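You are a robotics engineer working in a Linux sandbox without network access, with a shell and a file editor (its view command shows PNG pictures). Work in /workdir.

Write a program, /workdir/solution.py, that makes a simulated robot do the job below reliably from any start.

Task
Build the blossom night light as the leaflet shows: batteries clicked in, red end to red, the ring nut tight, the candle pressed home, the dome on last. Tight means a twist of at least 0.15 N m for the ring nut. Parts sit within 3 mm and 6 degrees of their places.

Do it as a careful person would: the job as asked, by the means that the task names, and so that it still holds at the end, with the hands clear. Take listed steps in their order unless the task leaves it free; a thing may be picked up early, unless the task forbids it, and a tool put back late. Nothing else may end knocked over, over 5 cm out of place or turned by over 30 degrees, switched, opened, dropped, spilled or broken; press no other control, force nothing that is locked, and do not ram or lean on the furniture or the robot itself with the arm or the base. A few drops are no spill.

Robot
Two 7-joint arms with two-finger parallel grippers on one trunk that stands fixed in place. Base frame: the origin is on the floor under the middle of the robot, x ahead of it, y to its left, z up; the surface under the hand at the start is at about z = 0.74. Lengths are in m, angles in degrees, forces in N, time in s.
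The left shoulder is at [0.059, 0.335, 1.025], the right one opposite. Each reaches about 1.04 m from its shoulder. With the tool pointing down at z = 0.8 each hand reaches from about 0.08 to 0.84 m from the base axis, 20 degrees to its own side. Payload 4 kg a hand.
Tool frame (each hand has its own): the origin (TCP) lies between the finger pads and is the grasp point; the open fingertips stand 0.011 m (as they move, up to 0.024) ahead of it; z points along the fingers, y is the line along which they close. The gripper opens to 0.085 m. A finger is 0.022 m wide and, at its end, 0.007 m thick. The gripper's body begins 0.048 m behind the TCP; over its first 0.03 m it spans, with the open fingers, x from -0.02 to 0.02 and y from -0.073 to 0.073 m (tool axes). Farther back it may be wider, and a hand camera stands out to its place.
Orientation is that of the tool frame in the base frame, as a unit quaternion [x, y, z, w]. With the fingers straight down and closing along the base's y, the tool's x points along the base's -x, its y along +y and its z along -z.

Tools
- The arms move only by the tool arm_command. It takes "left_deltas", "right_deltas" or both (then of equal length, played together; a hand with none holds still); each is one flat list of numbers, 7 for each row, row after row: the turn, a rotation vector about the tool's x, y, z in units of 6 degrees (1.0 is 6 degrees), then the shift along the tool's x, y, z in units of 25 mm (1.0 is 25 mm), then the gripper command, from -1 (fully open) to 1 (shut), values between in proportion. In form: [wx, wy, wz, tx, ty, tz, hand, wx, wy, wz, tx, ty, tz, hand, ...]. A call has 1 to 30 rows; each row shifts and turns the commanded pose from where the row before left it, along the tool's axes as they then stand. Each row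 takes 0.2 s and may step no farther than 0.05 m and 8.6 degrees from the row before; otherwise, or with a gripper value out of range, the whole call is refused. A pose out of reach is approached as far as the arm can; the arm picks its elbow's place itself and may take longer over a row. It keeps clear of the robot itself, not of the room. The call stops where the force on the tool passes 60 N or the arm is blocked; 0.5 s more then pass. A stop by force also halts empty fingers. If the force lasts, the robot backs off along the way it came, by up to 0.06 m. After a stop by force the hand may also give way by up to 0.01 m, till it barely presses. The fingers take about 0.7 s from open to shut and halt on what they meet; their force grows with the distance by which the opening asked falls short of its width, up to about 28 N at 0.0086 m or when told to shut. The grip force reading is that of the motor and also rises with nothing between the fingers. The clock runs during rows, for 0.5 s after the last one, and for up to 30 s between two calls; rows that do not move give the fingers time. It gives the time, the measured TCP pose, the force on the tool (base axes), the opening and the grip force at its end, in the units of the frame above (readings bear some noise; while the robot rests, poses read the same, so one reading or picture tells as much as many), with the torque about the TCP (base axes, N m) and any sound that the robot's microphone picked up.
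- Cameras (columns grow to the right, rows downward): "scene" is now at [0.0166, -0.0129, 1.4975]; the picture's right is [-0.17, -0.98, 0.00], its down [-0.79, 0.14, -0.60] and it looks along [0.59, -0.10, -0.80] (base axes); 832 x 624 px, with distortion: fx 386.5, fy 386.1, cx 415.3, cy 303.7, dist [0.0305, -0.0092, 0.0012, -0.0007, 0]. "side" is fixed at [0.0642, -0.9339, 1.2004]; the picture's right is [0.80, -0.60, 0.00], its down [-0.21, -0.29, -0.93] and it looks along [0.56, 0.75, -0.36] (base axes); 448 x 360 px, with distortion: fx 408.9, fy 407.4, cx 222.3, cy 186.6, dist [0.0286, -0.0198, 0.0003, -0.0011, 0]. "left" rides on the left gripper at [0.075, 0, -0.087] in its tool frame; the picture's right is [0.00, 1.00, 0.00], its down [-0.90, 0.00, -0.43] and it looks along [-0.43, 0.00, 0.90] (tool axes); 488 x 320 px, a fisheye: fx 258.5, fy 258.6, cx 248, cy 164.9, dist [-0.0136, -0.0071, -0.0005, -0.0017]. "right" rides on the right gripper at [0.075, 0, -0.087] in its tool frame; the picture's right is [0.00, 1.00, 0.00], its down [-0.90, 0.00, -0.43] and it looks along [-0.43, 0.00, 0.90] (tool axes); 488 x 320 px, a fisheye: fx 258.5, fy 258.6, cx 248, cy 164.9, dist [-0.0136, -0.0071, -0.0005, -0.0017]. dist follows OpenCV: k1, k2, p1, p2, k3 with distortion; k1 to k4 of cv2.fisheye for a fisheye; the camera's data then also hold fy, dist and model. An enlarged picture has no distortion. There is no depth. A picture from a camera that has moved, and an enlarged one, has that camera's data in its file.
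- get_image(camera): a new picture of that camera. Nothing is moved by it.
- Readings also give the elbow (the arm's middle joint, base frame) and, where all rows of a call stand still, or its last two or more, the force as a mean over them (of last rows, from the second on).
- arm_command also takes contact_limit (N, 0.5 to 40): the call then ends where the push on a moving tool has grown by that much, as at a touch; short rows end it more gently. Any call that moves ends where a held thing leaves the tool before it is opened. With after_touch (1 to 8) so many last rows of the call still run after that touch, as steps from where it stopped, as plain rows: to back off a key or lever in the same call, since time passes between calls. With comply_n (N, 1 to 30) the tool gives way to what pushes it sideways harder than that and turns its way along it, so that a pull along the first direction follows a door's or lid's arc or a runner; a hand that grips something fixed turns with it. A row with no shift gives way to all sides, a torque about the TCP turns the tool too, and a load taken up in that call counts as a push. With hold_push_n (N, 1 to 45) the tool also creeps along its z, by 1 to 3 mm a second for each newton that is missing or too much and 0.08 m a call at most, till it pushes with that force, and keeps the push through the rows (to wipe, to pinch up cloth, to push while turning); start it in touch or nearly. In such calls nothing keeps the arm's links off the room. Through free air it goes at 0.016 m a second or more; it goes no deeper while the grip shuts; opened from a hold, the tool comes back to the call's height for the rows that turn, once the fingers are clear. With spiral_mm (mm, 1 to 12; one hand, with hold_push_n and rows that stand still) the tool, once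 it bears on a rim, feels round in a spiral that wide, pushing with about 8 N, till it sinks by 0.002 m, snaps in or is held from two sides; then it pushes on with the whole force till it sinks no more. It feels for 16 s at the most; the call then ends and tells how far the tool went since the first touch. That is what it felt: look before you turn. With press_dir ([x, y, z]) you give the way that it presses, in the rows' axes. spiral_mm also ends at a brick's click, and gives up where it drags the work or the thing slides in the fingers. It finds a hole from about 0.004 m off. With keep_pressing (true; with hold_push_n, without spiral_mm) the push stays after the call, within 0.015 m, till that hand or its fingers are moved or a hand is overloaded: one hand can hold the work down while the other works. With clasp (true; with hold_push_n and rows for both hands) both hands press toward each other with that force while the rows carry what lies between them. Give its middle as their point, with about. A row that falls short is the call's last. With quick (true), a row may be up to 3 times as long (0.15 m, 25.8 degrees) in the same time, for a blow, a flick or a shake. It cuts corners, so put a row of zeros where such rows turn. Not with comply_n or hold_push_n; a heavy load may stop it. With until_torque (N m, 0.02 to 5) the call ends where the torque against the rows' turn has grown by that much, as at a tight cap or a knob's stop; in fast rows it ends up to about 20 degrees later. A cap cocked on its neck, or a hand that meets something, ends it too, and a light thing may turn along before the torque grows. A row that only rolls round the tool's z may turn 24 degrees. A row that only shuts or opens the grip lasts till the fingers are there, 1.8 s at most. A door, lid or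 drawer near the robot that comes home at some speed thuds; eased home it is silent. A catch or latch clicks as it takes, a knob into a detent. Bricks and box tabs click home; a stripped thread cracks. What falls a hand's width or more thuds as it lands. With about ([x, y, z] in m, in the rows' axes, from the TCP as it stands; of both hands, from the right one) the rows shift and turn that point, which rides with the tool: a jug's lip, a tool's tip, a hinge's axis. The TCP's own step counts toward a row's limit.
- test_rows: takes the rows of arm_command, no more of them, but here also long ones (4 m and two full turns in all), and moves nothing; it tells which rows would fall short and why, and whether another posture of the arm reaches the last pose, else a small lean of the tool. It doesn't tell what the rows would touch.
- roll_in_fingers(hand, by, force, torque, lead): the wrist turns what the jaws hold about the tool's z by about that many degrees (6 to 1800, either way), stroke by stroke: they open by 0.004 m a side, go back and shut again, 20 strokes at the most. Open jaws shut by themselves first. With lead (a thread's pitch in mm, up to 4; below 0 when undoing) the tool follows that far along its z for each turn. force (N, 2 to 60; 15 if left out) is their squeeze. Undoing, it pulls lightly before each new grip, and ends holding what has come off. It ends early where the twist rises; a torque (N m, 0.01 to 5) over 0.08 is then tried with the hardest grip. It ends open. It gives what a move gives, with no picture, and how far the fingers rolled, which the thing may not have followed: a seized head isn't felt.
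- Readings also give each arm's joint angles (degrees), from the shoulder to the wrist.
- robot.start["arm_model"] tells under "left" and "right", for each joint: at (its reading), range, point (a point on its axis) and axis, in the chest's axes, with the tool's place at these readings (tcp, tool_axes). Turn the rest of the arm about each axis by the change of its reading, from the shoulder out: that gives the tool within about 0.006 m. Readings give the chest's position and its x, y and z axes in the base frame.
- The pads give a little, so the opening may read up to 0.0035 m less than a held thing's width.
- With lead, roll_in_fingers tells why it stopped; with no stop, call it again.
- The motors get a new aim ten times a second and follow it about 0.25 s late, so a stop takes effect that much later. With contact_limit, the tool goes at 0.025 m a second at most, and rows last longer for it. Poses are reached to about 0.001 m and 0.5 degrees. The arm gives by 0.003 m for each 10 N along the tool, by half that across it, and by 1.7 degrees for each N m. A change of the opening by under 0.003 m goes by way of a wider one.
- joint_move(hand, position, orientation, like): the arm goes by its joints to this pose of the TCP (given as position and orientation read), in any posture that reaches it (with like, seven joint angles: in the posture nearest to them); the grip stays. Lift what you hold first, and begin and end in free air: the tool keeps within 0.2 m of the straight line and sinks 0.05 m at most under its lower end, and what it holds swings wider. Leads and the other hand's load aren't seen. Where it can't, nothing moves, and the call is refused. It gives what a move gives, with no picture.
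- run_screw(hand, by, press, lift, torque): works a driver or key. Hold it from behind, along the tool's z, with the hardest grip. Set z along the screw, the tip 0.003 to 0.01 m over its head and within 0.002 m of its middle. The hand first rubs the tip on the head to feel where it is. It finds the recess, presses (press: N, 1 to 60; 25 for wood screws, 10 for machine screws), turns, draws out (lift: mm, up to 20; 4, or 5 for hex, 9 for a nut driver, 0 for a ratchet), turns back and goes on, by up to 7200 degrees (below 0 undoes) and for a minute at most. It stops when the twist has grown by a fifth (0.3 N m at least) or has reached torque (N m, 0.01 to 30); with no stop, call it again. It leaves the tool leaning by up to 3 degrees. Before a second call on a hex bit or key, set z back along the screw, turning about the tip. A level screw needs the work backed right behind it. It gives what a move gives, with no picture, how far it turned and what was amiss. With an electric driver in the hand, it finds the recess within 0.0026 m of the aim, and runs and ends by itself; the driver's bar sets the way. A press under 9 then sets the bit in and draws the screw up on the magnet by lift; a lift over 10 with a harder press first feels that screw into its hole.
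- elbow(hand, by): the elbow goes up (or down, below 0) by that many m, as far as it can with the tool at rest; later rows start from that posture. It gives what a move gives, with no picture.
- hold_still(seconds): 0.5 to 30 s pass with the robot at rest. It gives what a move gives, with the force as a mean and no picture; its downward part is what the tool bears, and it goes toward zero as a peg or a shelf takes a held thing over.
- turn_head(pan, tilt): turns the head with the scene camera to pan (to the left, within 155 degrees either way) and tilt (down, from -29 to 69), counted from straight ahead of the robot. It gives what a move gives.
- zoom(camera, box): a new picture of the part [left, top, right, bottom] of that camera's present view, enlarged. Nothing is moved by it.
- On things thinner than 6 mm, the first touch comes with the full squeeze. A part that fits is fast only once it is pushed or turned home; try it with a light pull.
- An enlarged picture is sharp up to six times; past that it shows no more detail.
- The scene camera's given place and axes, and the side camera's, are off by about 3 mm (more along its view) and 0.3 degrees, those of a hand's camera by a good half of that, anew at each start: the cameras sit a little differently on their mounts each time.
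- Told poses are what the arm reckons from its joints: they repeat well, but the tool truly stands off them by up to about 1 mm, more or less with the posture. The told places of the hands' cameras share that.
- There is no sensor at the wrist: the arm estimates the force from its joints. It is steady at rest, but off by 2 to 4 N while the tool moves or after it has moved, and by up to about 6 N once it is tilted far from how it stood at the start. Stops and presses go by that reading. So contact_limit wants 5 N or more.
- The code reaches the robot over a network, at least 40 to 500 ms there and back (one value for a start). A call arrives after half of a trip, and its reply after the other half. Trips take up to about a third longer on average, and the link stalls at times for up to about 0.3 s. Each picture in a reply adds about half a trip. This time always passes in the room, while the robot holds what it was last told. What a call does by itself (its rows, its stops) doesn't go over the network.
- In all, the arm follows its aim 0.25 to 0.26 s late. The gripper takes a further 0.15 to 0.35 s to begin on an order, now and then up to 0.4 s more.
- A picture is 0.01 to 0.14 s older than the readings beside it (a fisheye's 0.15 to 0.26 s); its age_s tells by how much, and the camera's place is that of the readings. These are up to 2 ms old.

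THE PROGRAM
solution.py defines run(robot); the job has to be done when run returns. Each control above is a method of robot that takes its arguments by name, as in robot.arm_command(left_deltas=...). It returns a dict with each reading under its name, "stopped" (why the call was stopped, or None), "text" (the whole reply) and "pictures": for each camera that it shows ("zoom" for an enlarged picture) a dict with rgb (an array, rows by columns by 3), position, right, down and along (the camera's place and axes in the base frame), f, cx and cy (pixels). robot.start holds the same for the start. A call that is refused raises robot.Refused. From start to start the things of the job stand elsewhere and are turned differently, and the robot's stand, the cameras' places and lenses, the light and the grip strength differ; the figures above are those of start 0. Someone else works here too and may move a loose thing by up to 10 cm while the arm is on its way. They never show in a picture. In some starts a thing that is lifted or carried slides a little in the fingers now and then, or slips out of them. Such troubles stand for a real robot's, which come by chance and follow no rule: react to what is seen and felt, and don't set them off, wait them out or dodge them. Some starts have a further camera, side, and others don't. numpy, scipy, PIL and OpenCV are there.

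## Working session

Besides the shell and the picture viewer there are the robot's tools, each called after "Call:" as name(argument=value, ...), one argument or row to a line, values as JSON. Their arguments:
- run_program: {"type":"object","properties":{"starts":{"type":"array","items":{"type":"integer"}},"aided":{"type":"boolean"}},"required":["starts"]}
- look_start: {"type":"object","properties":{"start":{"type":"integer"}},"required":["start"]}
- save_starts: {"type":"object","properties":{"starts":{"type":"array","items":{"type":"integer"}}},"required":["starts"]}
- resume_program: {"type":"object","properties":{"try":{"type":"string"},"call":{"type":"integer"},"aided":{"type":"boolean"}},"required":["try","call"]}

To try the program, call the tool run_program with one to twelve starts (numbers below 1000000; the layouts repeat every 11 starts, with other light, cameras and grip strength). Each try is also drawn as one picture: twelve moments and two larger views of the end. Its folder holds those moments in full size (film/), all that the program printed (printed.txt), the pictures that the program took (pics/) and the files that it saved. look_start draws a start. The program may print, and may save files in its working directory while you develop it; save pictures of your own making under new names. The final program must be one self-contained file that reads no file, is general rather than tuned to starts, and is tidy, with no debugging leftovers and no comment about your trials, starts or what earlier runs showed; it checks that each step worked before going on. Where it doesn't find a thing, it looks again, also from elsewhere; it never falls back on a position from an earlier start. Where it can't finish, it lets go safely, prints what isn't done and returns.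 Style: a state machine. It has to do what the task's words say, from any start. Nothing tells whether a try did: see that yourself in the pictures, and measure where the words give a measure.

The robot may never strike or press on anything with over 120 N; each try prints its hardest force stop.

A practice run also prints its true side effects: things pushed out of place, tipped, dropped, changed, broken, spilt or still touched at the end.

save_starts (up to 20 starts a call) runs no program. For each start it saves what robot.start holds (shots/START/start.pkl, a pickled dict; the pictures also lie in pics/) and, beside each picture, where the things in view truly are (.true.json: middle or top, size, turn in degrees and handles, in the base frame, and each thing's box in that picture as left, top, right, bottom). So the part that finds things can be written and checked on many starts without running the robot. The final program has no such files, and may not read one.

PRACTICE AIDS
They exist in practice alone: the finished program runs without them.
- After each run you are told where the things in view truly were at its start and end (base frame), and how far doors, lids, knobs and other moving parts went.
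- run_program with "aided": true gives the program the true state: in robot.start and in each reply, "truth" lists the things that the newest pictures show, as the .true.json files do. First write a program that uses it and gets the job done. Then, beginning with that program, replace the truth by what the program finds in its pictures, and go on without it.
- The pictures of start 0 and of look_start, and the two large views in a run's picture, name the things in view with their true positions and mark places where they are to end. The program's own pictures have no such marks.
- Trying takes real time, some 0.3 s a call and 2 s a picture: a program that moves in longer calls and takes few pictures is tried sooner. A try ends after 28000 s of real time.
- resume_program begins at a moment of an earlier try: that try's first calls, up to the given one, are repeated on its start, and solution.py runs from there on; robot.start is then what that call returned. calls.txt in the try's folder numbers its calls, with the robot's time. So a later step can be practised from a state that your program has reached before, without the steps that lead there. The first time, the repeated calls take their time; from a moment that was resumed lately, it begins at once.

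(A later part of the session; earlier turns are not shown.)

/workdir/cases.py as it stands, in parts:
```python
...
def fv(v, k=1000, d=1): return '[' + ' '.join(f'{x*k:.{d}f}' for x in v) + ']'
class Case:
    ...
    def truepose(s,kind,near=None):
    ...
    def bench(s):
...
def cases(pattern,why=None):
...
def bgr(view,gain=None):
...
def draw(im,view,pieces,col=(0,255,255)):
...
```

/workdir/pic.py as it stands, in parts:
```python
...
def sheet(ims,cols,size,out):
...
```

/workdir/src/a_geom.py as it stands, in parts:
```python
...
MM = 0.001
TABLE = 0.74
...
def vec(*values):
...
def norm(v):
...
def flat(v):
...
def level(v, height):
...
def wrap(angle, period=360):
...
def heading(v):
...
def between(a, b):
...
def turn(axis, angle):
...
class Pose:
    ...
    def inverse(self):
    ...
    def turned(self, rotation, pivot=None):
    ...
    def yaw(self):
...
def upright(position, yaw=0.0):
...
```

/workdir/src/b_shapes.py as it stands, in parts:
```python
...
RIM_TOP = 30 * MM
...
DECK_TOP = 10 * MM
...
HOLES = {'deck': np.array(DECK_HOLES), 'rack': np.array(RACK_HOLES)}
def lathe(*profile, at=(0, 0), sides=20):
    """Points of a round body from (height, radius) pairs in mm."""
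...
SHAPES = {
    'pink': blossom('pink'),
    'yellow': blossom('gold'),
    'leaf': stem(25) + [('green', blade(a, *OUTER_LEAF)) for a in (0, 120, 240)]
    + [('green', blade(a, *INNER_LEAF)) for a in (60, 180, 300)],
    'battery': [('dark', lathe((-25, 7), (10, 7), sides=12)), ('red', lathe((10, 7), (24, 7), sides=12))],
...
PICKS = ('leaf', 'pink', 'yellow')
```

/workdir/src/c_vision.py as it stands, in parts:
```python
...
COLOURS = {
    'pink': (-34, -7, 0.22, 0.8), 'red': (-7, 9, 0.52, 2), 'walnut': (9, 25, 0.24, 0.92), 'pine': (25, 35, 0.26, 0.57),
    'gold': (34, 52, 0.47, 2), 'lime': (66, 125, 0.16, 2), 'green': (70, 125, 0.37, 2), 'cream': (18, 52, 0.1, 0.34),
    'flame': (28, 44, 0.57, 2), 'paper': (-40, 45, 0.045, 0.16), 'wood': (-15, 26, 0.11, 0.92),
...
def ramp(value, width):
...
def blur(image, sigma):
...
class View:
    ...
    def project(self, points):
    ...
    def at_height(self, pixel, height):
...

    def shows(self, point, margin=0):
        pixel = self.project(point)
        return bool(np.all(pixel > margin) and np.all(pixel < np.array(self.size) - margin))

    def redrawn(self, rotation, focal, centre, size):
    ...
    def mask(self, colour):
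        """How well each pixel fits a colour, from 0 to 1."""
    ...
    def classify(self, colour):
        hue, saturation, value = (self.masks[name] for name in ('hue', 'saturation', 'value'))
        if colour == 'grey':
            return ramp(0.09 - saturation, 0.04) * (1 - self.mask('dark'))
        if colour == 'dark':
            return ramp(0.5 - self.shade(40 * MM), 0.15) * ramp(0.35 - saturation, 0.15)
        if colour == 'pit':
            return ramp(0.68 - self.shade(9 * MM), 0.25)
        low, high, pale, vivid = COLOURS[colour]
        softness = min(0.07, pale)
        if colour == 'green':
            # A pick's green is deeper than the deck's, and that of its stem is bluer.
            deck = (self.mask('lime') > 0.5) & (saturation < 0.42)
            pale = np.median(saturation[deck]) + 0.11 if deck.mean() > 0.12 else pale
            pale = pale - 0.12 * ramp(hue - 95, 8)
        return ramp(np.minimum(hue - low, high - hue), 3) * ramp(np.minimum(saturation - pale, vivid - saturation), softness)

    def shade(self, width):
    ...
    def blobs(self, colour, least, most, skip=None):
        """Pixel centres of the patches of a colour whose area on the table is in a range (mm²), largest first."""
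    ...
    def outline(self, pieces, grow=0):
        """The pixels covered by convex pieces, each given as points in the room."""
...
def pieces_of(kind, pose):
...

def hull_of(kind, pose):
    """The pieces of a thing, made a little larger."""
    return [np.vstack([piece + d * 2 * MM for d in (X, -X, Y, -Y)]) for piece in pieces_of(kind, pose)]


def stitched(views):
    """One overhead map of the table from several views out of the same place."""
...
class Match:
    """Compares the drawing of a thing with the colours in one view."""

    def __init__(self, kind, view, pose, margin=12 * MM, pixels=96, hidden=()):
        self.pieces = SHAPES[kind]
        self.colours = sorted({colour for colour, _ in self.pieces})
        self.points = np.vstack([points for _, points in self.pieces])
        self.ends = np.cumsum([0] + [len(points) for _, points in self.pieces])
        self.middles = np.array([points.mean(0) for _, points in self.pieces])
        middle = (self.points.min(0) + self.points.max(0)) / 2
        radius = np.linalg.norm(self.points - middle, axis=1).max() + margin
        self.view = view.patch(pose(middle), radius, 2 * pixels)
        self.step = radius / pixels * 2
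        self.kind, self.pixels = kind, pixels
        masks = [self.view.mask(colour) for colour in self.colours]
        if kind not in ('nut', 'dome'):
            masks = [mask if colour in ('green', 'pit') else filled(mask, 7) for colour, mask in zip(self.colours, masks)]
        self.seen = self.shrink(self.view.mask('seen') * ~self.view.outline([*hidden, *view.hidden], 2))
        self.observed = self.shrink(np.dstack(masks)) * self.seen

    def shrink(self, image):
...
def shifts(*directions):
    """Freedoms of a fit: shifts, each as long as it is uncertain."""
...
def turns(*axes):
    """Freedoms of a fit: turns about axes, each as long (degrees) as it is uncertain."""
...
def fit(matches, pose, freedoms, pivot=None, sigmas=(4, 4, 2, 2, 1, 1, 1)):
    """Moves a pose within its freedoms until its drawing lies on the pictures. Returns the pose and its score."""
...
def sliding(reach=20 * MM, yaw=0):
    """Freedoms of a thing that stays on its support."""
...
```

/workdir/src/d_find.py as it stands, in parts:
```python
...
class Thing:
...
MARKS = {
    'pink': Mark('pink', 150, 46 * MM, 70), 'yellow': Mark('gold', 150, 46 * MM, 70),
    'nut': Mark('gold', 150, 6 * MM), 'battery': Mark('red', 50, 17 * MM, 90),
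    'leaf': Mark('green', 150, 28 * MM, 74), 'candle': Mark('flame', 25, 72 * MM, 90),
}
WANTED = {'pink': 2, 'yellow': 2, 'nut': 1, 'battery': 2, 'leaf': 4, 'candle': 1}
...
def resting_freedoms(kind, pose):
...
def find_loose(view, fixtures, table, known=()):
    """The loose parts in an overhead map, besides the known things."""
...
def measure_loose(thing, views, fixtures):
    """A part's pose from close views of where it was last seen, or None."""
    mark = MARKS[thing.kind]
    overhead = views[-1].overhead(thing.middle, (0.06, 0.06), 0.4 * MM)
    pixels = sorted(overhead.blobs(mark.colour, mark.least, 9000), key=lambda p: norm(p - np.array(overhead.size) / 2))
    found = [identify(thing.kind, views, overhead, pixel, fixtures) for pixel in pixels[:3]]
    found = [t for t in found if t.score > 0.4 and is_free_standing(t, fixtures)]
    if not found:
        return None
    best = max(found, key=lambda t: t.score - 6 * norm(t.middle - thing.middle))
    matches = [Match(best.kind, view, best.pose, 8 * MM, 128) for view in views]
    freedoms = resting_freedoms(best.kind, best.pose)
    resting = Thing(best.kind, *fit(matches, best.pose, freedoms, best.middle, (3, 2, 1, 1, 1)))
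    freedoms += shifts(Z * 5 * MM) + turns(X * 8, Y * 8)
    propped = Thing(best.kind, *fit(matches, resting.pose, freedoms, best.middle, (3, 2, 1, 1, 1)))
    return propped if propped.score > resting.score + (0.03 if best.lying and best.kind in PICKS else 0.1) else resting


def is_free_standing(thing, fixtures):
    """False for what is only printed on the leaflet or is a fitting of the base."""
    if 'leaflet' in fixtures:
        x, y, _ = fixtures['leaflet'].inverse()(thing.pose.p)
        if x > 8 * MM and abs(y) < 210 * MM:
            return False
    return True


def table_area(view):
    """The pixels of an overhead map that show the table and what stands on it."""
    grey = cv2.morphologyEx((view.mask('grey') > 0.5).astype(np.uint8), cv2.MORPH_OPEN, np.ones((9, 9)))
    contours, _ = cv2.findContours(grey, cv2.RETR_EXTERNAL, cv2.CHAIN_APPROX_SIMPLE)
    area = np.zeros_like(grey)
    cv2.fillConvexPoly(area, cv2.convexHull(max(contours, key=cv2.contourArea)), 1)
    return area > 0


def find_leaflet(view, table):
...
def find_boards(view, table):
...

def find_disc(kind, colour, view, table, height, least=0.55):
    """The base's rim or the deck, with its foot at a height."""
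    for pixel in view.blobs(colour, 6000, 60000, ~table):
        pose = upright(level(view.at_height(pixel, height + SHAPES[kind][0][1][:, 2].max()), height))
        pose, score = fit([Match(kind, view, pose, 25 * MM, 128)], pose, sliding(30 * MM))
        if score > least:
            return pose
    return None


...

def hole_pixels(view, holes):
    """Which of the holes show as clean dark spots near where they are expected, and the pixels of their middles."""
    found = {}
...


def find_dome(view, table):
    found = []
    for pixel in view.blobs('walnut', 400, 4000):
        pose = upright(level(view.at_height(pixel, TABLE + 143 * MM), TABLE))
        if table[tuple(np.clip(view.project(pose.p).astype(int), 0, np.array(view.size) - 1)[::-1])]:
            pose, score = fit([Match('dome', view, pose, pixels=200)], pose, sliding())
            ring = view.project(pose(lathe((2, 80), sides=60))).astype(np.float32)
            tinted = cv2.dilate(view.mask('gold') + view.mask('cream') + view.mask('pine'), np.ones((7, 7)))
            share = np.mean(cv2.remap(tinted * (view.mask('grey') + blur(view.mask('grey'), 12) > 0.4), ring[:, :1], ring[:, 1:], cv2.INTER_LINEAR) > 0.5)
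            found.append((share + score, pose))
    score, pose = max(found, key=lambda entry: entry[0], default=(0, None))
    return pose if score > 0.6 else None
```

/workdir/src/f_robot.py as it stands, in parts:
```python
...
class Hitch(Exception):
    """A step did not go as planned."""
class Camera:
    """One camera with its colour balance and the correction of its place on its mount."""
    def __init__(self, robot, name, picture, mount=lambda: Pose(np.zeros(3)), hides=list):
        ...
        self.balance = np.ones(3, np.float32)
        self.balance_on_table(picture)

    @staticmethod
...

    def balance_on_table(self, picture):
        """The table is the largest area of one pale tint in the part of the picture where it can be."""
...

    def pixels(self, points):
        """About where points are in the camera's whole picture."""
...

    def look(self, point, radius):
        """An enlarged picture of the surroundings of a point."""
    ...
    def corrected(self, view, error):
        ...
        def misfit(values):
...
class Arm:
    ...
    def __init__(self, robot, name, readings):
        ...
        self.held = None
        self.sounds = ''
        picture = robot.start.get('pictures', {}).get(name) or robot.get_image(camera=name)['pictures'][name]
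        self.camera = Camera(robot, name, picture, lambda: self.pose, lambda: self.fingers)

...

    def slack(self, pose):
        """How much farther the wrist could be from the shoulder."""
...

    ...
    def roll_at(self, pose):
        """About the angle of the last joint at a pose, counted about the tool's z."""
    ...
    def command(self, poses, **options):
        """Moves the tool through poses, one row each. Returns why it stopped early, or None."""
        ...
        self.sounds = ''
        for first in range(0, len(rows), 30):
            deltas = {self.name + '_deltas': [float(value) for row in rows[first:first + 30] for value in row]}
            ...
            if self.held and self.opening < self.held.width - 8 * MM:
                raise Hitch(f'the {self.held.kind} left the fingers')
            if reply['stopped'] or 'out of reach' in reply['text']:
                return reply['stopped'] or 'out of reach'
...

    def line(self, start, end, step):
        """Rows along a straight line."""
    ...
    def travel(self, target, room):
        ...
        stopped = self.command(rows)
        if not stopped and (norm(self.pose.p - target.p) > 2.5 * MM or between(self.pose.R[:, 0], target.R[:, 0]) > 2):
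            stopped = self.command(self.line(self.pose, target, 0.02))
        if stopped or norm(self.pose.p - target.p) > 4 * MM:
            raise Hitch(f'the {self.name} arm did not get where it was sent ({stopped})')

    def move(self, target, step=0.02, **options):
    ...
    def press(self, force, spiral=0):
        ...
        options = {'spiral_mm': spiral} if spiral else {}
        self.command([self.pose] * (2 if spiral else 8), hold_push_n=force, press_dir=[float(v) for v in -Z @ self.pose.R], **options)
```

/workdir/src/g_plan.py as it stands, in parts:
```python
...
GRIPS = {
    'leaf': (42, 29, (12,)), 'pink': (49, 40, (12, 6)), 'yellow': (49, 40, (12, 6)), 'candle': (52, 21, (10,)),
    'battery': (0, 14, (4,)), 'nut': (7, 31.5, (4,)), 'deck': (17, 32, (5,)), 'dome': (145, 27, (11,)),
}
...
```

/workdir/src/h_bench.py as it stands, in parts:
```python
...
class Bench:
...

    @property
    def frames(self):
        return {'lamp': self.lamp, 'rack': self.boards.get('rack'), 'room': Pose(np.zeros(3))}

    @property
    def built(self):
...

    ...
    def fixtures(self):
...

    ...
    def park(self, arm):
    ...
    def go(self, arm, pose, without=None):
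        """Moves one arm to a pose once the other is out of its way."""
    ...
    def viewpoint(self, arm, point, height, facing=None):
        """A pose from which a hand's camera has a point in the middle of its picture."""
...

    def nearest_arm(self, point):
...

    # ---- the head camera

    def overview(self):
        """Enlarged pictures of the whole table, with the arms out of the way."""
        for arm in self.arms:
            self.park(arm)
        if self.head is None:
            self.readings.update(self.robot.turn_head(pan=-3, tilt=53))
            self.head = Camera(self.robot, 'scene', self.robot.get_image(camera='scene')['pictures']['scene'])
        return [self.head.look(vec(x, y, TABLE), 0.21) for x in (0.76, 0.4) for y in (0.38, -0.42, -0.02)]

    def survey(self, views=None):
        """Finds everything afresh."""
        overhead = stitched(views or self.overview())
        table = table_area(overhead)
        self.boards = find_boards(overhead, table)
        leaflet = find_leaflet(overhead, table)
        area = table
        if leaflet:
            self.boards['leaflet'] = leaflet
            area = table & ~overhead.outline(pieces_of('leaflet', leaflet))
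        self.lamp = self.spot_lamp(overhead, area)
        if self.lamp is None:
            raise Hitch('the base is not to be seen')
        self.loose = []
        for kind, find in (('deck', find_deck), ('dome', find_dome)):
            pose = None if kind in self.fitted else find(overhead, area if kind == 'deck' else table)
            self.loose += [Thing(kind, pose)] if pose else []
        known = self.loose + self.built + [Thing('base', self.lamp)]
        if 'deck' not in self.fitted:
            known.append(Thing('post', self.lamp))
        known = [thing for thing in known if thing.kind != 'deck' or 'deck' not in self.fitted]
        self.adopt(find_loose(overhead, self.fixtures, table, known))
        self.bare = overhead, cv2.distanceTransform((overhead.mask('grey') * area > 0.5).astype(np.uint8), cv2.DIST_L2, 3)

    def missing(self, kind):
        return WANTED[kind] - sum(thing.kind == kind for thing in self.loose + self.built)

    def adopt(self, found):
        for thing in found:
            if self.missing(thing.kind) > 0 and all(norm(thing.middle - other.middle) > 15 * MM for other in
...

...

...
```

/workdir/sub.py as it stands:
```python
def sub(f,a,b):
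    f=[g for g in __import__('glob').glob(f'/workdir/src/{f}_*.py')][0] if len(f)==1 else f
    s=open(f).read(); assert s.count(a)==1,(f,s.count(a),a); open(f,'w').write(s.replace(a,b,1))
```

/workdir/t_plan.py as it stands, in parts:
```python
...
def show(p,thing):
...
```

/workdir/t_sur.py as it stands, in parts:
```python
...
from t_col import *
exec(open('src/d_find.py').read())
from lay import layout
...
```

View /workdir/v/a.png

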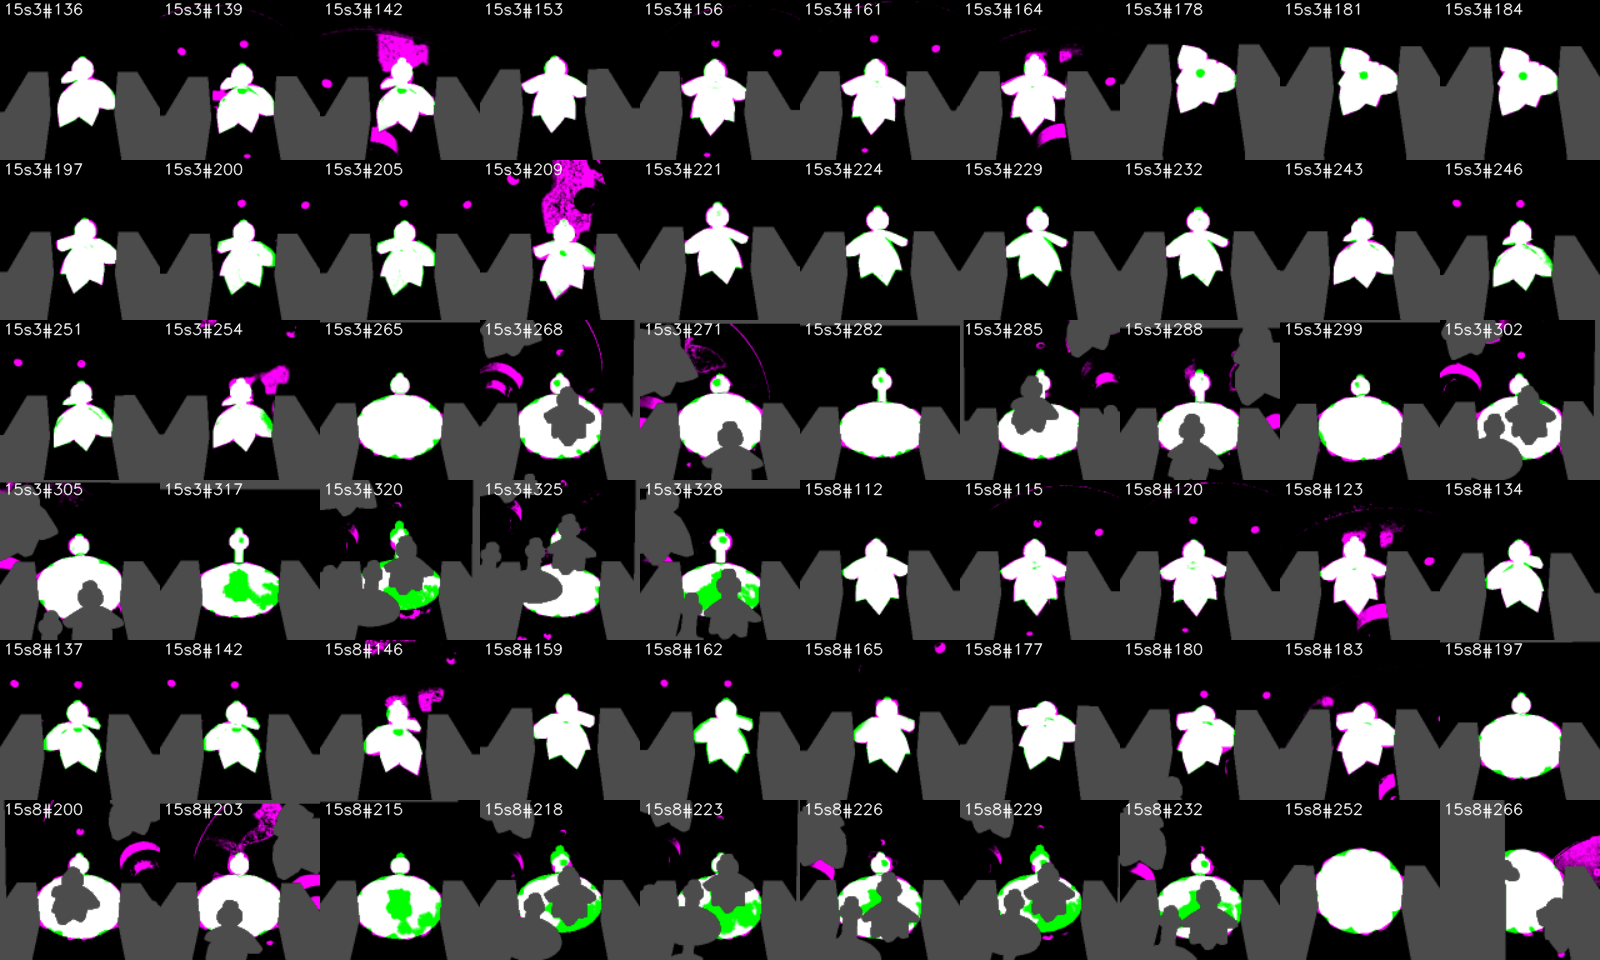

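```bash
cd /workdir && cat > t_hs.py <<'EOF'
from cases import *
cs=cases('015*')
def stats(v,pieces,hid=()):
    v.mask('seen'); m=cv2.erode((v.outline(pieces)&~v.outline(list(v.hidden)+list(hid),3)).astype(np.uint8),np.ones((7,7)))>0
    if m.sum()<20: return None
    return 'h'+fv(np.percentile(v.masks['hue'][m],[10,50,90]),1,0)+' s'+fv(np.percentile(v.masks['saturation'][m],[10,50,90]),1,2)+' v%.2f'%np.median(v.masks['value'][m])
for c in cs:
    if c.held and 'grip' in c.why and c.held[0] in ('pink','yellow','battery','candle'):
        p=c.tool@Pose(*c.held[1]); k=c.held[0]
        print(c.tag,k,stats(c.view,[p(q) for col,q in SHAPES[k] if col in ('pink','gold','red','cream')]),fv(c.balance,1,2))
    if c.held and 'plant' in c.why[-3:-2] and c.held[0]=='leaf' and 'deck' in c.fitted and norm(flat(c.tool.p-c.lamp.p))<.08:
        v=c.view; p=c.tool@Pose(*c.held[1]); v.mask('seen')
        ring=v.outline([p(lathe((10,14)))])&~v.outline(hull_of('leaf',p)+v.hidden,2)
        print('   ',c.tag,'bead',stats(v,[p(SHAPES['leaf'][1][1])],[p(q) for _,q in SHAPES['leaf'][2:]]),'leaf',stats(v,[p(q) for _,q in SHAPES['leaf'][2:]]),'deck h'+fv(np.percentile(v.masks['hue'][ring],[10,50,90]),1,0)+' s'+fv(np.percentile(v.masks['saturation'][ring],[10,50,90]),1,2)+' v%.2f'%np.median(v.masks['value'][ring]))
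EOF
OMP_NUM_THREADS=1 python3 t_hs.py
```

```text
15s1#38 battery h[1 2 3] s[0.46 0.77 0.82] v0.55 [0.96 1.00 0.94]
15s1#56 battery h[1 3 7] s[0.44 0.67 0.81] v0.37 [0.92 1.00 0.97]
15s1#108 candle h[28 32 34] s[0.20 0.30 0.62] v0.48 [0.96 1.00 0.94]
    15s1#132 bead h[83 89 96] s[0.47 0.52 0.64] v0.20 leaf h[85 88 91] s[0.44 0.49 0.60] v0.26 deck h[73 78 83] s[0.30 0.37 0.44] v0.27
    15s1#155 bead h[91 100 103] s[0.38 0.51 0.54] v0.18 leaf h[80 85 88] s[0.48 0.59 0.72] v0.11 deck h[72 79 82] s[0.31 0.36 0.52] v0.22
    15s1#205 bead h[79 87 96] s[0.32 0.51 0.71] v0.13 leaf h[81 87 89] s[0.42 0.49 0.66] v0.22 deck h[78 82 94] s[0.31 0.35 0.58] v0.27
    15s1#238 bead h[88 92 98] s[0.46 0.50 0.54] v0.21 leaf h[84 87 90] s[0.49 0.54 0.61] v0.22 deck h[78 80 82] s[0.31 0.32 0.35] v0.32
15s3#40 battery h[-1 3 4] s[0.23 0.73 0.80] v0.49 [0.95 1.00 0.95]
15s3#70 battery h[0 4 42] s[0.15 0.67 0.83] v0.26 [0.95 1.00 0.95]
15s3#87 battery h[1 2 3] s[0.48 0.76 0.82] v0.49 [0.95 1.00 0.95]
15s3#120 candle h[27 34 36] s[0.19 0.32 0.55] v0.30 [0.95 1.00 0.95]
    15s3#142 bead h[81 89 94] s[0.52 0.59 0.75] v0.14 leaf h[83 86 88] s[0.45 0.54 0.65] v0.18 deck h[72 76 81] s[0.32 0.43 0.49] v0.17
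    15s3#164 bead h[86 91 95] s[0.56 0.65 0.75] v0.10 leaf h[82 86 92] s[0.50 0.63 0.76] v0.11 deck h[74 79 81] s[0.32 0.36 0.51] v0.20
    15s3#209 bead h[89 92 94] s[0.57 0.62 0.67] v0.09 leaf h[85 87 91] s[0.50 0.59 0.73] v0.14 deck h[70 73 80] s[0.34 0.53 0.58] v0.11
    15s3#254 bead h[80 90 94] s[0.56 0.66 0.75] v0.09 leaf h[82 86 95] s[0.47 0.67 0.76] v0.09 deck h[74 78 81] s[0.32 0.35 0.49] v0.20
15s3#265 yellow h[36 37 38] s[0.57 0.63 0.79] v0.57 [0.95 1.00 0.95]
15s3#282 yellow h[36 37 38] s[0.58 0.66 0.85] v0.37 [0.95 1.00 0.95]
15s3#299 pink h[-16 -14 8] s[0.42 0.48 0.59] v0.53 [0.95 1.00 0.95]
15s3#317 pink h[-13 -9 20] s[0.43 0.50 0.63] v0.31 [0.95 1.00 0.95]
15s6#39 battery h[1 2 4] s[0.55 0.76 0.83] v0.39 [0.93 1.00 0.98]
15s6#57 battery h[-52 2 15] s[0.05 0.53 0.79] v0.27 [0.95 1.00 0.95]
15s8#40 battery h[1 4 8] s[0.63 0.84 0.92] v0.15 [0.93 1.00 0.95]
15s8#57 battery h[2 2 3] s[0.48 0.76 0.82] v0.48 [0.95 1.00 0.94]
15s8#95 candle h[28 32 35] s[0.20 0.33 0.71] v0.38 [0.95 1.00 0.94]
    15s8#123 bead h[88 93 98] s[0.57 0.65 0.74] v0.09 leaf h[82 87 95] s[0.50 0.64 0.76] v0.10 deck h[74 79 82] s[0.32 0.36 0.53] v0.21
    15s8#146 bead h[84 92 98] s[0.52 0.64 0.72] v0.09 leaf h[83 88 97] s[0.54 0.65 0.79] v0.09 deck h[73 78 82] s[0.31 0.36 0.49] v0.19
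    15s8#165 bead h[87 93 97] s[0.51 0.59 0.65] v0.13 leaf h[83 86 92] s[0.48 0.58 0.76] v0.15 deck h[77 79 81] s[0.32 0.34 0.37] v0.25
    15s8#183 bead h[86 93 97] s[0.52 0.57 0.73] v0.14 leaf h[82 86 94] s[0.52 0.68 0.79] v0.10 deck h[76 79 80] s[0.33 0.36 0.40] v0.22
15s8#197 yellow h[36 37 38] s[0.58 0.64 0.81] v0.48 [0.93 1.00 0.95]
15s8#215 pink h[-14 -11 16] s[0.43 0.48 0.60] v0.35 [0.95 1.00 0.94]
15s8#252 yellow h[36 37 38] s[0.59 0.66 0.82] v0.40 [0.95 1.00 0.94]
```

```bash
cd /workdir && cat > e_edit2.py <<'EOF'
from sub import sub
import re
# ---- colours
sub('c',"""    'pink': (-34, -7, 0.22, 0.8), 'red': (-7, 9, 0.52, 2),""","""    'pink': (-34, -2, 0.22, 0.75), 'red': (-4, 9, 0.52, 2),""")
sub('c',"""'green': (70, 125, 0.37, 2)""","""'green': (70, 125, 0.22, 2)""")
sub('c',"""            # A pick's green is deeper than the deck's, and that of its stem is bluer.
            deck = (self.mask('lime') > 0.5) & (saturation < 0.42)
            pale = np.median(saturation[deck]) + 0.11 if deck.mean() > 0.12 else pale
            pale = pale - 0.12 * ramp(hue - 95, 8)
        return ramp(np.minimum(hue - low, high - hue), 3) * ramp(np.minimum(saturation - pale, vivid - saturation), softness)
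""","""            # A pick's green is deeper or bluer than the deck's, which turns yellower where shade deepens it.
            pale = np.maximum(0.48 - 0.02 * (hue - 80), pale)
        in_hue = ramp(np.minimum(hue - low, high - hue), 3)
        return in_hue * ramp(np.minimum(saturation - pale, vivid - saturation), softness)
""")
sub('c',"""    def shows(self, point, margin=0):
        pixel = self.project(point)
        return bool(np.all(pixel > margin) and np.all(pixel < np.array(self.size) - margin))
""","""    def shows(self, points, margin=0):
        pixels = self.project(points)
        return np.all((pixels > margin) & (pixels < np.array(self.size) - margin), axis=-1)
""")
sub('c',"""    \"\"\"Compares the drawing of a thing with the colours in one view.\"\"\"

    def __init__(self, kind, view, pose, margin=12 * MM, pixels=96, hidden=()):""","""    \"\"\"Compares the drawing of a thing with the colours in one view. It ignores what hidden pieces cover and, where
    other things are behind it, their colours.\"\"\"

    def __init__(self, kind, view, pose, margin=12 * MM, pixels=96, hidden=(), behind=()):""")
sub('c',"""        self.seen = self.shrink(self.view.mask('seen') * ~self.view.outline([*hidden, *view.hidden], 2))
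""","""        seen = self.view.mask('seen') * ~self.view.outline([*hidden, *view.hidden], 2)
        alike = [[piece for thing in behind for piece in hull_of(thing.kind, thing.pose, colour)] for colour in self.colours]
        self.seen = self.shrink(np.dstack([seen * ~self.view.outline(pieces, 2) for pieces in alike]))
""")
sub('c',"""def hull_of(kind, pose):
    \"\"\"The pieces of a thing, made a little larger.\"\"\"
    return [np.vstack([piece + d * 2 * MM for d in (X, -X, Y, -Y)]) for piece in pieces_of(kind, pose)]
""","""def hull_of(kind, pose, only=None):
    \"\"\"The pieces of a thing, or only those of one colour, made a little larger.\"\"\"
    return [np.vstack([pose(points) + d * 2 * MM for d in (X, -X, Y, -Y)])
            for colour, points in SHAPES[kind] if only in (None, colour)]
""")
# ---- finding
s=open('src/d_find.py').read()
a=s.index('def find_disc('); b=s.index('def hole_pixels(')
s=s[:a]+'''def find_ring(view, colour, table, inner, outer, height):
    """The middle of the place in an overhead map where a colour best covers a level ring."""
    scale = view.focal / (view.pose.p[2] - height)
    offsets = np.arange(-int(outer * scale), int(outer * scale) + 1)
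    radius = np.hypot(offsets, offsets[:, None]) / scale
    cover = cv2.filter2D(view.mask(colour) * table, -1, ((radius > inner) & (radius < outer)).astype(np.float32))
    return view.at_height(cv2.minMaxLoc(cover)[3], height)


def find_deck(view, table):
    middle = find_ring(view, 'lime', table, 20 * MM, 75 * MM, TABLE + DECK_TOP)
    pose, marked = locate('deck', [view], upright(level(middle, TABLE)), 180)
    return pose


def locate(kind, views, pose, spread, hidden=()):
    """The pose of the base, the lamp, the deck or the rack near a given one, or None, and how well its small marks
    show. Its outline tells where it is, and the marks tell its yaw within a spread."""
    outlines = [Match(kind, view, pose, 30 * MM, 160, hidden) for view in views]
    pose, score = fit(outlines, pose, sliding(yaw=10 * (kind == 'rack')), sigmas=(8, 8, 5, 3, 2, 1))
    if score < 0.65:
        return None, 0
    marks = [Match(kind + ' marks', view, pose, 15 * MM, 200, hidden) for view in views]
    starts = [pose.turned(turn(Z, a)) for a in np.arange(-spread, spread + 1, 5)]
    pose = min(starts, key=lambda start: sum(norm(match.misfit(start, 3)) for match in marks))
    pose, _ = fit(marks + outlines * (kind != 'rack'), pose, sliding(yaw=20), sigmas=(5, 3, 2, 1, 1))
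    return pose, max(match.score(pose) for match in marks)


'''+s[b:]
a=s.index('def find_dome(')
s=s[:a]+'''def find_dome(view, table):
    """The dome is a walnut knob high over a thin brass ring that lies on the bare table."""
    on_table = view.mask('grey') + blur(view.mask('grey'), 12) > 0.4
    brass = cv2.dilate(view.mask('gold') + view.mask('cream') + view.mask('pine'), np.ones((7, 7))) * on_table
    found = []
    for pixel in view.blobs('walnut', 400, 4000):
        pose = upright(level(view.at_height(pixel, TABLE + 143 * MM), TABLE))
        if view.shows(pose.p) and table[tuple(view.project(pose.p).astype(int)[::-1])]:
            pose, score = fit([Match('dome', view, pose, pixels=200)], pose, sliding())
            ring = view.project(pose(lathe((2, 80), sides=60))).astype(np.float32)
            found.append((score + np.mean(cv2.remap(brass, ring[:, :1], ring[:, 1:], cv2.INTER_LINEAR) > 0.5), pose))
    score, pose = max(found, key=lambda entry: entry[0], default=(0, None))
    return pose if score > 0.6 else None


'''
s=s.replace("""    pose, marked = locate('deck', [view], upright(level(middle, TABLE)), 180)
    return pose
""","""    return locate('deck', [view], upright(level(middle, TABLE)), 180)[0]
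""")
s=s.replace("""    freedoms += shifts(Z * 5 * MM) + turns(X * 8, Y * 8)
""","""    if best.kind in PICKS and not best.lying:
        return Thing(best.kind, *fit(matches, resting.pose, freedoms + turns(X * 3, Y * 3), sigmas=(2, 1, 1, 1)))
    freedoms += shifts(Z * 5 * MM) + turns(X * 8, Y * 8)
""").replace("(0.03 if best.lying and best.kind in PICKS else 0.1)","(0.03 if best.kind in PICKS else 0.1)")
open('src/d_find.py','w').write(s)
# ---- camera
s=open('src/f_robot.py').read()
a=s.index('    def balance_on_table('); b=s.index('    def pixels(')
s=s[:a]+'''    def balance_on(self, views, spots):
        """Takes the commonest pale tint that the views show at spots of the table for grey, from these views on."""
        samples = []
        for view in views:
            columns, rows = view.project(spots[view.shows(spots)]).astype(int).T
            samples += list(blur(view.rgb, 2)[rows, columns][~view.outline(view.hidden, 8)[rows, columns]])
        tints = np.array([sample / sample[1] for sample in samples
                          if max(0.15, 0.7 * sample.max()) < sample.min() and max(sample * self.balance) < 0.96])
        if len(tints) > 20:
            commonest = max(tints[::5], key=lambda tint: np.sum(np.abs(tints - tint).max(1) < 0.012))
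            tint = tints[np.abs(tints - commonest).max(1) < 0.02].mean(0)
            self.balance *= tint
            for view in views:
                view.rgb /= tint

'''+s[b:]
s=s.replace("        self.balance_on_table(picture)\n","")
open('src/f_robot.py','w').write(s)
sub('f',"""        self.sounds = ''
        for first in range(0, len(rows), 30):""","""        for first in range(0, len(rows), 30):""")
sub('f',"""                raise Hitch(f'the {self.held.kind} left the fingers')
""","""                lost, self.held = self.held, None
                raise Hitch(f'the {lost.kind} left the fingers')
""")
sub('f',"""        if not stopped and (norm(self.pose.p - target.p) > 2.5 * MM or between(self.pose.R[:, 0], target.R[:, 0]) > 2):
            stopped = self.command(self.line(self.pose, target, 0.02))
        if stopped or norm(self.pose.p - target.p) > 4 * MM:
""","""        if not stopped and not self.is_at(target, 2.5 * MM, 2):
            stopped = self.move(target)
        if stopped or not self.is_at(target, 4 * MM, 4):
""")
sub('f',"""    def slack(self, pose):""","""    def is_at(self, pose, distance, angle):
        return norm(self.pose.p - pose.p) < distance and max(map(between, self.pose.R.T, pose.R.T)) < angle

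    def slack(self, pose):""")
sub('f',"""        self.command([self.pose] * (2 if spiral else 8), hold_push_n=force, press_dir=[float(v) for v in -Z @ self.pose.R], **options)""",
"""        down = [float(value) for value in -Z @ self.pose.R]
        self.command([self.pose] * (2 if spiral else 8), hold_push_n=force, press_dir=down, **options)""")
EOF
python3 e_edit2.py
python3 - <<'EOF'
s=open('/workdir/src/h_bench.py').read()
a=s.index('    # ---- the head camera')
s=s[:a]+'''    # ---- the head camera

    def overview(self):
        """Enlarged pictures of the whole table, with the arms out of the way."""
        for arm in self.arms:
            self.park(arm)
        return [self.head.look(vec(x, y, TABLE), 0.21) for x in (0.76, 0.4) for y in (0.38, -0.42, -0.02)]

    def survey(self, views=None):
        """Finds everything afresh."""
        overhead = stitched(views or self.overview())
        table = area = table_area(overhead)
        self.boards = find_boards(overhead, table)
        leaflet = find_leaflet(overhead, table)
        if leaflet:
            self.boards['leaflet'] = leaflet
            area = table & ~overhead.outline(pieces_of('leaflet', leaflet))
        self.lamp = self.spot_lamp(overhead, area) or self.lamp
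        if self.lamp is None:
            raise Hitch('the base is not to be seen')
        self.loose = []
        for kind, find, where in (('deck', find_deck, area), ('dome', find_dome, table)):
            pose = None if kind in self.fitted else find(overhead, where)
            self.loose += [Thing(kind, pose)] if pose else []
        self.adopt(overhead, table)
        bare = (overhead.mask('grey') * area > 0.5).astype(np.uint8)
        self.bare = overhead, cv2.distanceTransform(bare, cv2.DIST_L2, 3) * MM

    def adopt(self, overhead, table):
        """Adds the parts that an overhead map shows and that are still missing to the loose ones."""
        known = self.loose + [thing for thing in self.built if thing.kind != 'deck']
        if 'deck' not in self.fitted:
            known += [Thing('base marks', self.lamp), Thing('post', self.lamp)]
        for thing in find_loose(overhead, self.fixtures, table, known):
            parts = [other for other in self.loose + self.built if other.kind in MARKS]
            if sum(other.kind == thing.kind for other in parts) < WANTED[thing.kind] and all(
                    norm(thing.middle - other.middle) > 15 * MM for other in parts):
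                self.loose.append(thing)

    def bare_spots(self, radius, step):
        """Points on the table round which the head camera saw nothing within a radius."""
        overhead, distance = self.bare
        spots = table_grid(step)
        columns, rows = overhead.project(spots).astype(int).T
        return spots[distance[rows, columns] > radius]

    def spot_lamp(self, overhead, area):
        """The lamp's pose anywhere in an overhead map, or None."""
        middle = level(find_ring(overhead, 'walnut', area, 76 * MM, 90 * MM, TABLE + RIM_TOP), TABLE)
        if any(thing.kind in PICKS for thing in self.built):
            return self.read_lamp(overhead, upright(middle, self.lamp.yaw), 30)
        return self.read_lamp(overhead, upright(middle), 180)

    def read_lamp(self, view, pose, spread, hidden=()):
        """The lamp's pose near a given one, or None. Where picks cover its marks, it keeps its yaw."""
        parts = [thing for thing in self.fitted.values() if thing.kind != 'deck']
        for _ in range(2):
            if 'deck' in self.fitted:
                covers = [piece for t in parts if t.kind != 'battery' for piece in hull_of(t.kind, pose @ t.pose)]
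            else:
                covers = [piece for t in parts for piece in pieces_of(t.kind, pose @ t.pose)] if spread < 90 else []
            seen, marked = locate('lamp' if 'deck' in self.fitted else 'base', [view], pose, spread, [*hidden, *covers])
            if marked < 0.3:
                return upright(seen.p, pose.yaw) if seen and any(thing.kind in PICKS for thing in parts) else None
            if not parts or (norm(seen.p - pose.p) < 3 * MM and abs(wrap(seen.yaw - pose.yaw)) < 4):
                break
            pose, spread = seen, 5
        return seen

    def glance_at_lamp(self):
        """Checks with the head camera that the lamp still stands where it did."""
        overhead = self.head.look(self.lamp.p + Z * RIM_TOP, 0.2).overhead(self.lamp.p, (0.25, 0.25), MM)
        area = ~overhead.outline(pieces_of('leaflet', self.boards['leaflet']) if 'leaflet' in self.boards else [])
        seen = self.spot_lamp(overhead, area)
        if seen and (norm(seen.p - self.lamp.p) > 5 * MM or abs(wrap(seen.yaw - self.lamp.yaw)) > 5):
            self.lamp = seen

    # ---- the hand cameras

    def calibrate(self):
        """Finds how each camera sits on its mount, from the holes of the deck and of the rack."""
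        self.readings.update(self.robot.turn_head(pan=-3, tilt=53))
        self.head = Camera(self.robot, 'scene', self.robot.get_image(camera='scene')['pictures']['scene'])
        views = self.overview()
        self.head.balance_on(views, table_grid(0.015))
        self.survey(views)
        targets = {kind: pose for kind, pose in self.fixtures.items() if kind in HOLES}
        if not targets:
            raise Hitch('neither the deck nor the rack is to be seen')
        measured = {}
        for arm in self.arms:
            kind = min(targets, key=lambda k: norm(targets[k].p - arm.shoulder))
            measured[kind] = self.calibrate_hand(arm, kind, targets[kind])
        views, sightings = self.overview(), []
        for (kind, pose), view in itertools.product(measured.items(), views):
            seen = view.shows(pose.p) and locate(kind, [view], targets[kind], 0)[0]
            if seen and norm(seen.p - targets[kind].p) < 4 * MM:
                shown, pixels = hole_pixels(view, seen(HOLES[kind]))
                sightings += [(view, pose(HOLES[kind][shown]), pixels)] if shown else []
        self.head.calibrate(sightings)
        for view in views:
            view.pose = self.head.corrected(view, self.head.error)
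        self.survey(views)

    def calibrate_hand(self, arm, kind, pose):
        """Calibrates a hand's camera on three views of the deck or the rack, whose pose it returns."""
        views, sightings = [], []
        for angle in (-110, 0, 110):
            self.go(arm, self.viewpoint(arm, pose.p, 0.15, heading(pose.p - arm.shoulder) + angle))
            views.append(arm.camera.look(pose.p, 0.13))
        arm.camera.balance_on(views, self.bare_spots(0.02, 0.008))
        for view in views:
            seen, _ = locate(kind, [view], pose, 5)
            shown, pixels = hole_pixels(view, seen(HOLES[kind])) if seen else ([], None)
            if not shown:
                raise Hitch(f'the holes of the {kind} are not to be seen')
            sightings.append((view, HOLES[kind][shown], pixels))
        return arm.camera.calibrate(sightings, seen)

    def two_views(self, arm, hover, point, radius):
        """Pictures of a point from a pose and, before that, with the camera rolled round to one side."""
        views = []
        for pose in (hover.turned(turn(hover.axis, -70 if arm.roll_at(hover) > 0 else 70)), hover):
            self.go(arm, pose)
            views.append(arm.camera.look(point, radius))
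        return views

    def measure(self, arm, thing, hover):
        """Updates a loose thing's pose from close by."""
        size = {'deck': 0.12, 'dome': 0.07}.get(thing.kind, 0.06)
        views = self.two_views(arm, hover, thing.pose(Z * GRIPS[thing.kind][0] * MM * 0.8), size)
        if thing.kind == 'deck':
            pose, score = locate('deck', views, thing.pose, 180)
        elif thing.kind == 'dome':
            matches = [Match('knob', view, thing.pose, 25 * MM, 128) for view in views]
            pose, score = fit(matches, thing.pose, sliding(), sigmas=(10, 6, 3, 2, 1, 1))
        else:
            pose, score = measure_loose(thing, views, self.fixtures)
        if score < 0.45:
            raise Hitch(f'the {thing.kind} is not where it was')
        thing.pose = pose

    def watch_lamp(self, arm, spread=10):
        """Updates the lamp's pose with a hand's camera from where the hand is. Returns the picture."""
        view = arm.camera.look(self.lamp.p + Z * 0.04, 0.11)
        seen = self.read_lamp(view, self.lamp, spread, arm.load)
        if seen is None:
            raise Hitch('the lamp is not where it was')
        self.lamp = seen
        return view

    def watch_rack(self, arm, hole):
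        view = arm.camera.look(hole, 0.09)
        hidden = [piece for thing in self.loose if thing.kind in MARKS for piece in hull_of(thing.kind, thing.pose)]
        pose, marked = locate('rack', [view], self.boards['rack'], 0, hidden + arm.load)
        if marked < 0.3:
            raise Hitch('the rack is not where it was')
        self.boards['rack'] = pose
        return view

    def watch_load(self, arm, since, view=None):
        """Updates the pose of the part in a hand's fingers, which it may have changed since it was 'gripped',
        'carried' or 'pushed' against something. Returns whether the picture shows the part."""
        grasp, tool = arm.held, arm.pose
        pose, pivot = tool @ grasp.pose, tool(grasp.point)
        large = grasp.kind in ('deck', 'dome')
        view = view or arm.camera.look(pivot - Z * 0.01, 0.12 if large else 0.045)
        across, closing, _ = tool.R.T
        if since != 'gripped':
            swings = turns(closing * 3, across * 0.7) if since == 'carried' else turns(closing * 6, across * 4)
            freedoms = shifts(across * 0.4 * MM, closing * 0.4 * MM, Z * 2 * MM) + swings
        elif grasp.kind in PICKS and pose.tilt < 30:
            freedoms, pivot = sliding(0.4 * MM) + turns(X * 2, Y * 2), pose.p
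        else:
            freedoms = sliding(1.5 * MM) + turns(closing * 0.5, across * 0.5, Z * 1)
        if grasp.kind in ('leaf', 'deck'):
            freedoms += turns(pose.axis * 20)
        behind = [thing for thing in self.loose + self.built if thing.kind in MARKS]
        matches = [Match(kind, view, pose, pixels=200 if large else 128, behind=behind)
                   for kind in [grasp.kind] + ['deck marks'] * (grasp.kind == 'deck')]
        before = np.mean([match.score(pose) for match in matches])
        pose, score = fit(matches, pose, freedoms, pivot)
        if score > min(0.75, max(before + 0.08, 0.4)):
            grasp.pose = tool.inverse() @ pose
        return score > 0.4

    def search(self, kinds):
        """Looks for a part from above with the hand cameras, where the head camera cannot see it."""
        for x, y in itertools.product((0.7, 0.45), (-0.35, -0.1, 0.15, 0.35)):
            spot = vec(x, y, TABLE)
            arm = self.nearest_arm(spot)
            self.go(arm, self.viewpoint(arm, spot, 0.27, heading(spot - arm.shoulder)))
            overhead = arm.camera.look(spot, 0.25).overhead(spot, (0.25, 0.25), 0.8 * MM)
            self.adopt(overhead, table_area(overhead))
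            if any(thing.kind in kinds for thing in self.loose):
                return
        raise Hitch(f'no {" or ".join(kinds)} is to be seen')


'''
open('/workdir/src/h_bench.py','w').write(s)
from sub import sub
sub('d',"""    \"\"\"A part's pose from close views of where it was last seen, or None.\"\"\"""","""    \"\"\"A part's pose from close views of where it was last seen, and how well it fits them.\"\"\"""")
s=open('/workdir/src/d_find.py').read()
a=s.index("    if not found:\n        return None\n    best"); b=s.index('def is_free_standing')
s=s[:a]+'''    if not found:
        return thing.pose, 0
    best = max(found, key=lambda t: t.score - 6 * norm(t.middle - thing.middle))
    matches = [Match(best.kind, view, best.pose, 8 * MM, 128) for view in views]
    freedoms = resting_freedoms(best.kind, best.pose)
    if best.kind in PICKS and not best.lying:
        freedoms += turns(X * 3, Y * 3)
    resting = fit(matches, best.pose, freedoms, best.middle, (3, 2, 1, 1, 1))
    propped = fit(matches, resting[0], freedoms + shifts(Z * 5 * MM) + turns(X * 8, Y * 8), best.middle, (3, 2, 1, 1, 1))
    return propped if propped[1] > resting[1] + (0.03 if best.lying and best.kind in PICKS else 0.1) else resting


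'''+s[b:]
s=s.replace('''def table_area(view):''','''def table_grid(step):
    """Points on the part of the table where things can be."""
    return vec(*itertools.product(np.arange(0.3, 0.85, step), np.arange(-0.5, 0.46, step), [TABLE]))


def table_area(view):''')
open('/workdir/src/d_find.py','w').write(s)
sub('f',"""    def is_at(self""","""    @property
    def load(self):
        return hull_of(self.held.kind, self.pose @ self.held.pose) if self.held else []

    def is_at(self""")
EOF
cat > t_lamp.py <<'EOF'
from cases import *
import cases as C
cs=[c for c in cases(sys.argv[1]) if 'watch_lamp' in c.why]
ol=C.locate
for c in cs:
    b=c.bench(); v=c.view
    load=hull_of(c.held[0],c.tool@Pose(*c.held[1])) if c.held else []
    t=c.truepose('base',c.lamp.p)
    if t is None: continue
    sc=[]
    def f2(*a,**k):
        r=ol(*a,**k); sc.append(round(r[1],2)); return r
    C.locate=f2
    seen=b.read_lamp(v,b.lamp,10,load)
    extra=''
    if seen and c.held and c.held[0] in PICKS:
        tipp=(c.tool@Pose(*c.held[1])).p; h=min(seen(HOLES['deck']+Z*RIM_TOP),key=lambda h:norm(flat(h-tipp)))
        sh,px=hole_pixels(v,[h]); extra='hole '+(fv((v.at_height(px[0],h[2])-h)[:2]) if sh else '-')
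    if 'deck' not in b.fitted or extra or sc[-1]<.5: print(c.tag,c.held and c.held[0],len(b.fitted),sc,seen and (fv((seen.p-t.p)[:2])+' %.1f'%wrap(seen.yaw-t.yaw)),extra)
EOF
OMP_NUM_THREADS=1 python3 t_lamp.py '015*'
```

```text
15s1#41 battery 0 [0.45] [0.2 0.4] -0.9 
15s1#46 None 1 [0.67] [-0.3 1.7] 1.4 
15s1#60 battery 1 [0.63] [-1.9 0.9] 0.9 
15s1#65 battery 1 [0.0] None 
15s1#76 battery 1 [0.63] [-2.2 0.5] 1.2 
15s1#81 None 2 [0.68] [-2.8 0.3] 0.4 
15s1#129 leaf 4 [0.82] [-0.7 -0.1] 0.0 hole [0.6 0.3]
15s1#147 leaf 5 [0.61, 0.66] [0.5 1.7] -0.4 hole [-0.8 -0.2]
15s1#152 leaf 5 [0.7] [0.6 1.6] -0.1 hole [-0.6 0.0]
15s1#169 leaf 6 [0.66] [0.0 0.9] 0.5 hole [-0.2 -0.4]
15s1#174 leaf 6 [0.69] [-0.5 0.5] 0.4 hole [-0.3 -0.4]
15s1#180 leaf 6 [0.7] [0.5 1.0] -2.1 hole [0.1 -0.1]
15s1#186 leaf 6 [0.69] [0.7 2.0] -1.1 hole [-0.3 -0.4]
15s1#202 leaf 6 [0.57] [0.8 1.1] -179.5 hole [-0.1 -0.0]
15s1#230 leaf 6 [0.77] [0.5 0.8] 0.6 hole [-0.4 -0.4]
15s1#235 leaf 6 [0.79] [-0.6 0.9] 0.5 hole [-0.4 -0.6]
15s3#44 battery 0 [0.68] [-0.7 0.6] -0.4 
15s3#57 battery 0 [0.63] [-0.2 0.9] -0.6 
15s3#62 None 1 [0.71] [-1.2 0.9] 0.3 
15s3#90 battery 1 [0.76, 0.77] [0.1 0.5] 0.3 
15s3#95 None 2 [0.81] [-0.7 0.2] -0.9 
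15s3#139 leaf 4 [0.83] [-0.5 0.4] -1.0 hole [0.2 -0.1]
15s3#156 leaf 5 [0.79] [0.4 -0.4] -1.2 hole [0.1 0.7]
15s3#161 leaf 5 [0.74] [0.6 -0.2] -1.4 hole [0.2 0.8]
15s3#200 leaf 6 [0.66] [1.0 0.0] -2.6 hole [0.1 -0.2]
15s3#205 leaf 6 [0.65] [0.8 -0.8] -2.4 hole [-0.3 -0.2]
15s3#246 leaf 7 [0.86] [1.2 -0.3] -0.2 hole [-0.0 -0.4]
15s3#251 leaf 7 [0.86] [1.4 -0.4] -0.2 hole [0.2 -0.4]
15s3#268 yellow 8 [0.64] [0.9 0.1] 0.6 hole [0.1 0.5]
15s3#285 yellow 9 [0.72] [2.1 1.2] 1.1 hole [-0.7 -0.2]
15s3#302 pink 10 [0.82] [0.2 0.1] 0.7 hole [0.0 -0.2]
15s3#320 pink 11 [0.75] [1.0 0.4] 1.5 hole [-0.4 0.4]
15s3#325 pink 11 [0.73] [0.5 0.8] 2.3 hole [-0.3 0.6]
15s3#331 None 12 [0.24] [-0.0 0.4] 2.3 
15s6#42 battery 0 [0.77] [-0.1 0.8] 0.5 
15s6#47 None 1 [0.83] [-1.2 0.8] 0.1 
15s6#60 battery 1 [0.37, 0.5] [-1.7 2.7] -6.2 
15s6#65 battery 1 [0.56, 0.64] [-0.7 1.6] -3.9 
15s6#79 battery 1 [0.45, 0.45] [-0.1 2.0] -7.2 
15s6#84 battery 1 [0.59, 0.62] [-1.0 2.2] -4.2 
15s8#43 battery 0 [0.76] [0.2 0.7] -0.2 
15s8#48 None 1 [0.79] [-0.5 0.5] 0.1 
15s8#60 battery 1 [0.49] [0.1 0.3] -0.7 
15s8#65 None 2 [0.69] [-1.4 1.5] 0.8 
15s8#115 leaf 4 [0.68] [0.6 1.0] 0.7 hole [-0.2 0.7]
15s8#120 leaf 4 [0.77] [-0.0 1.7] 0.8 hole [0.1 0.7]
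15s8#137 leaf 5 [0.73] [1.2 1.7] 0.7 hole [-0.5 -0.7]
15s8#142 leaf 5 [0.87] [-0.1 1.6] 0.8 hole [-0.1 0.0]
15s8#162 leaf 6 [0.71] [0.4 1.4] 0.7 hole [-0.2 0.0]
15s8#180 leaf 7 [0.78] [1.1 1.0] 0.8 hole [0.3 -0.1]
15s8#200 yellow 8 [0.85] [0.8 0.6] 0.4 hole [0.0 0.2]
15s8#218 pink 9 [0.74] [1.0 1.7] 0.5 hole [-0.3 -0.0]
15s8#223 pink 9 [0.67] [0.4 1.5] 0.4 hole [-0.8 -0.3]
15s8#229 pink 9 [0.7] [0.2 1.6] 0.7 hole [-0.5 -0.2]
15s8#266 yellow 9 [0.84] [1.1 0.8] 0.4 hole -
15s8#272 yellow 9 [0.75] [1.6 1.2] 0.4 hole -
15s8#279 yellow 9 [0.76] [0.8 2.2] 0.9 hole -
15s8#286 yellow 9 [0.7] [2.7 0.6] 0.5 hole -
```

```bash
cd /workdir && cat > t_x.py <<'EOF'
from cases import *
ims=[]
for run,call in (('015_start6',60),('015_start6',65),('015_start1',41),('015_start8',60)):
    c=[c for c in cases(run) if c.call==call][0]; v=c.view; t=c.truepose('base',c.lamp.p)
    m=Match('base marks',v,t,15*MM,300,hull_of(c.held[0],c.tool@Pose(*c.held[1])))
    im=bgr(m.view); draw(im,m.view,pieces_of('base marks',t)); ims.append(im)
    o=m.observed; d=m.draw(t); im=np.dstack([o.max(2),d.max(2),o.max(2)])*m.seen+ (1-m.seen)*.3; ims.append((im*255).astype(np.uint8))
sheet(ims,4,400,'v/a.png')
EOF
python3 t_x.py
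```

```text
(no output)
```

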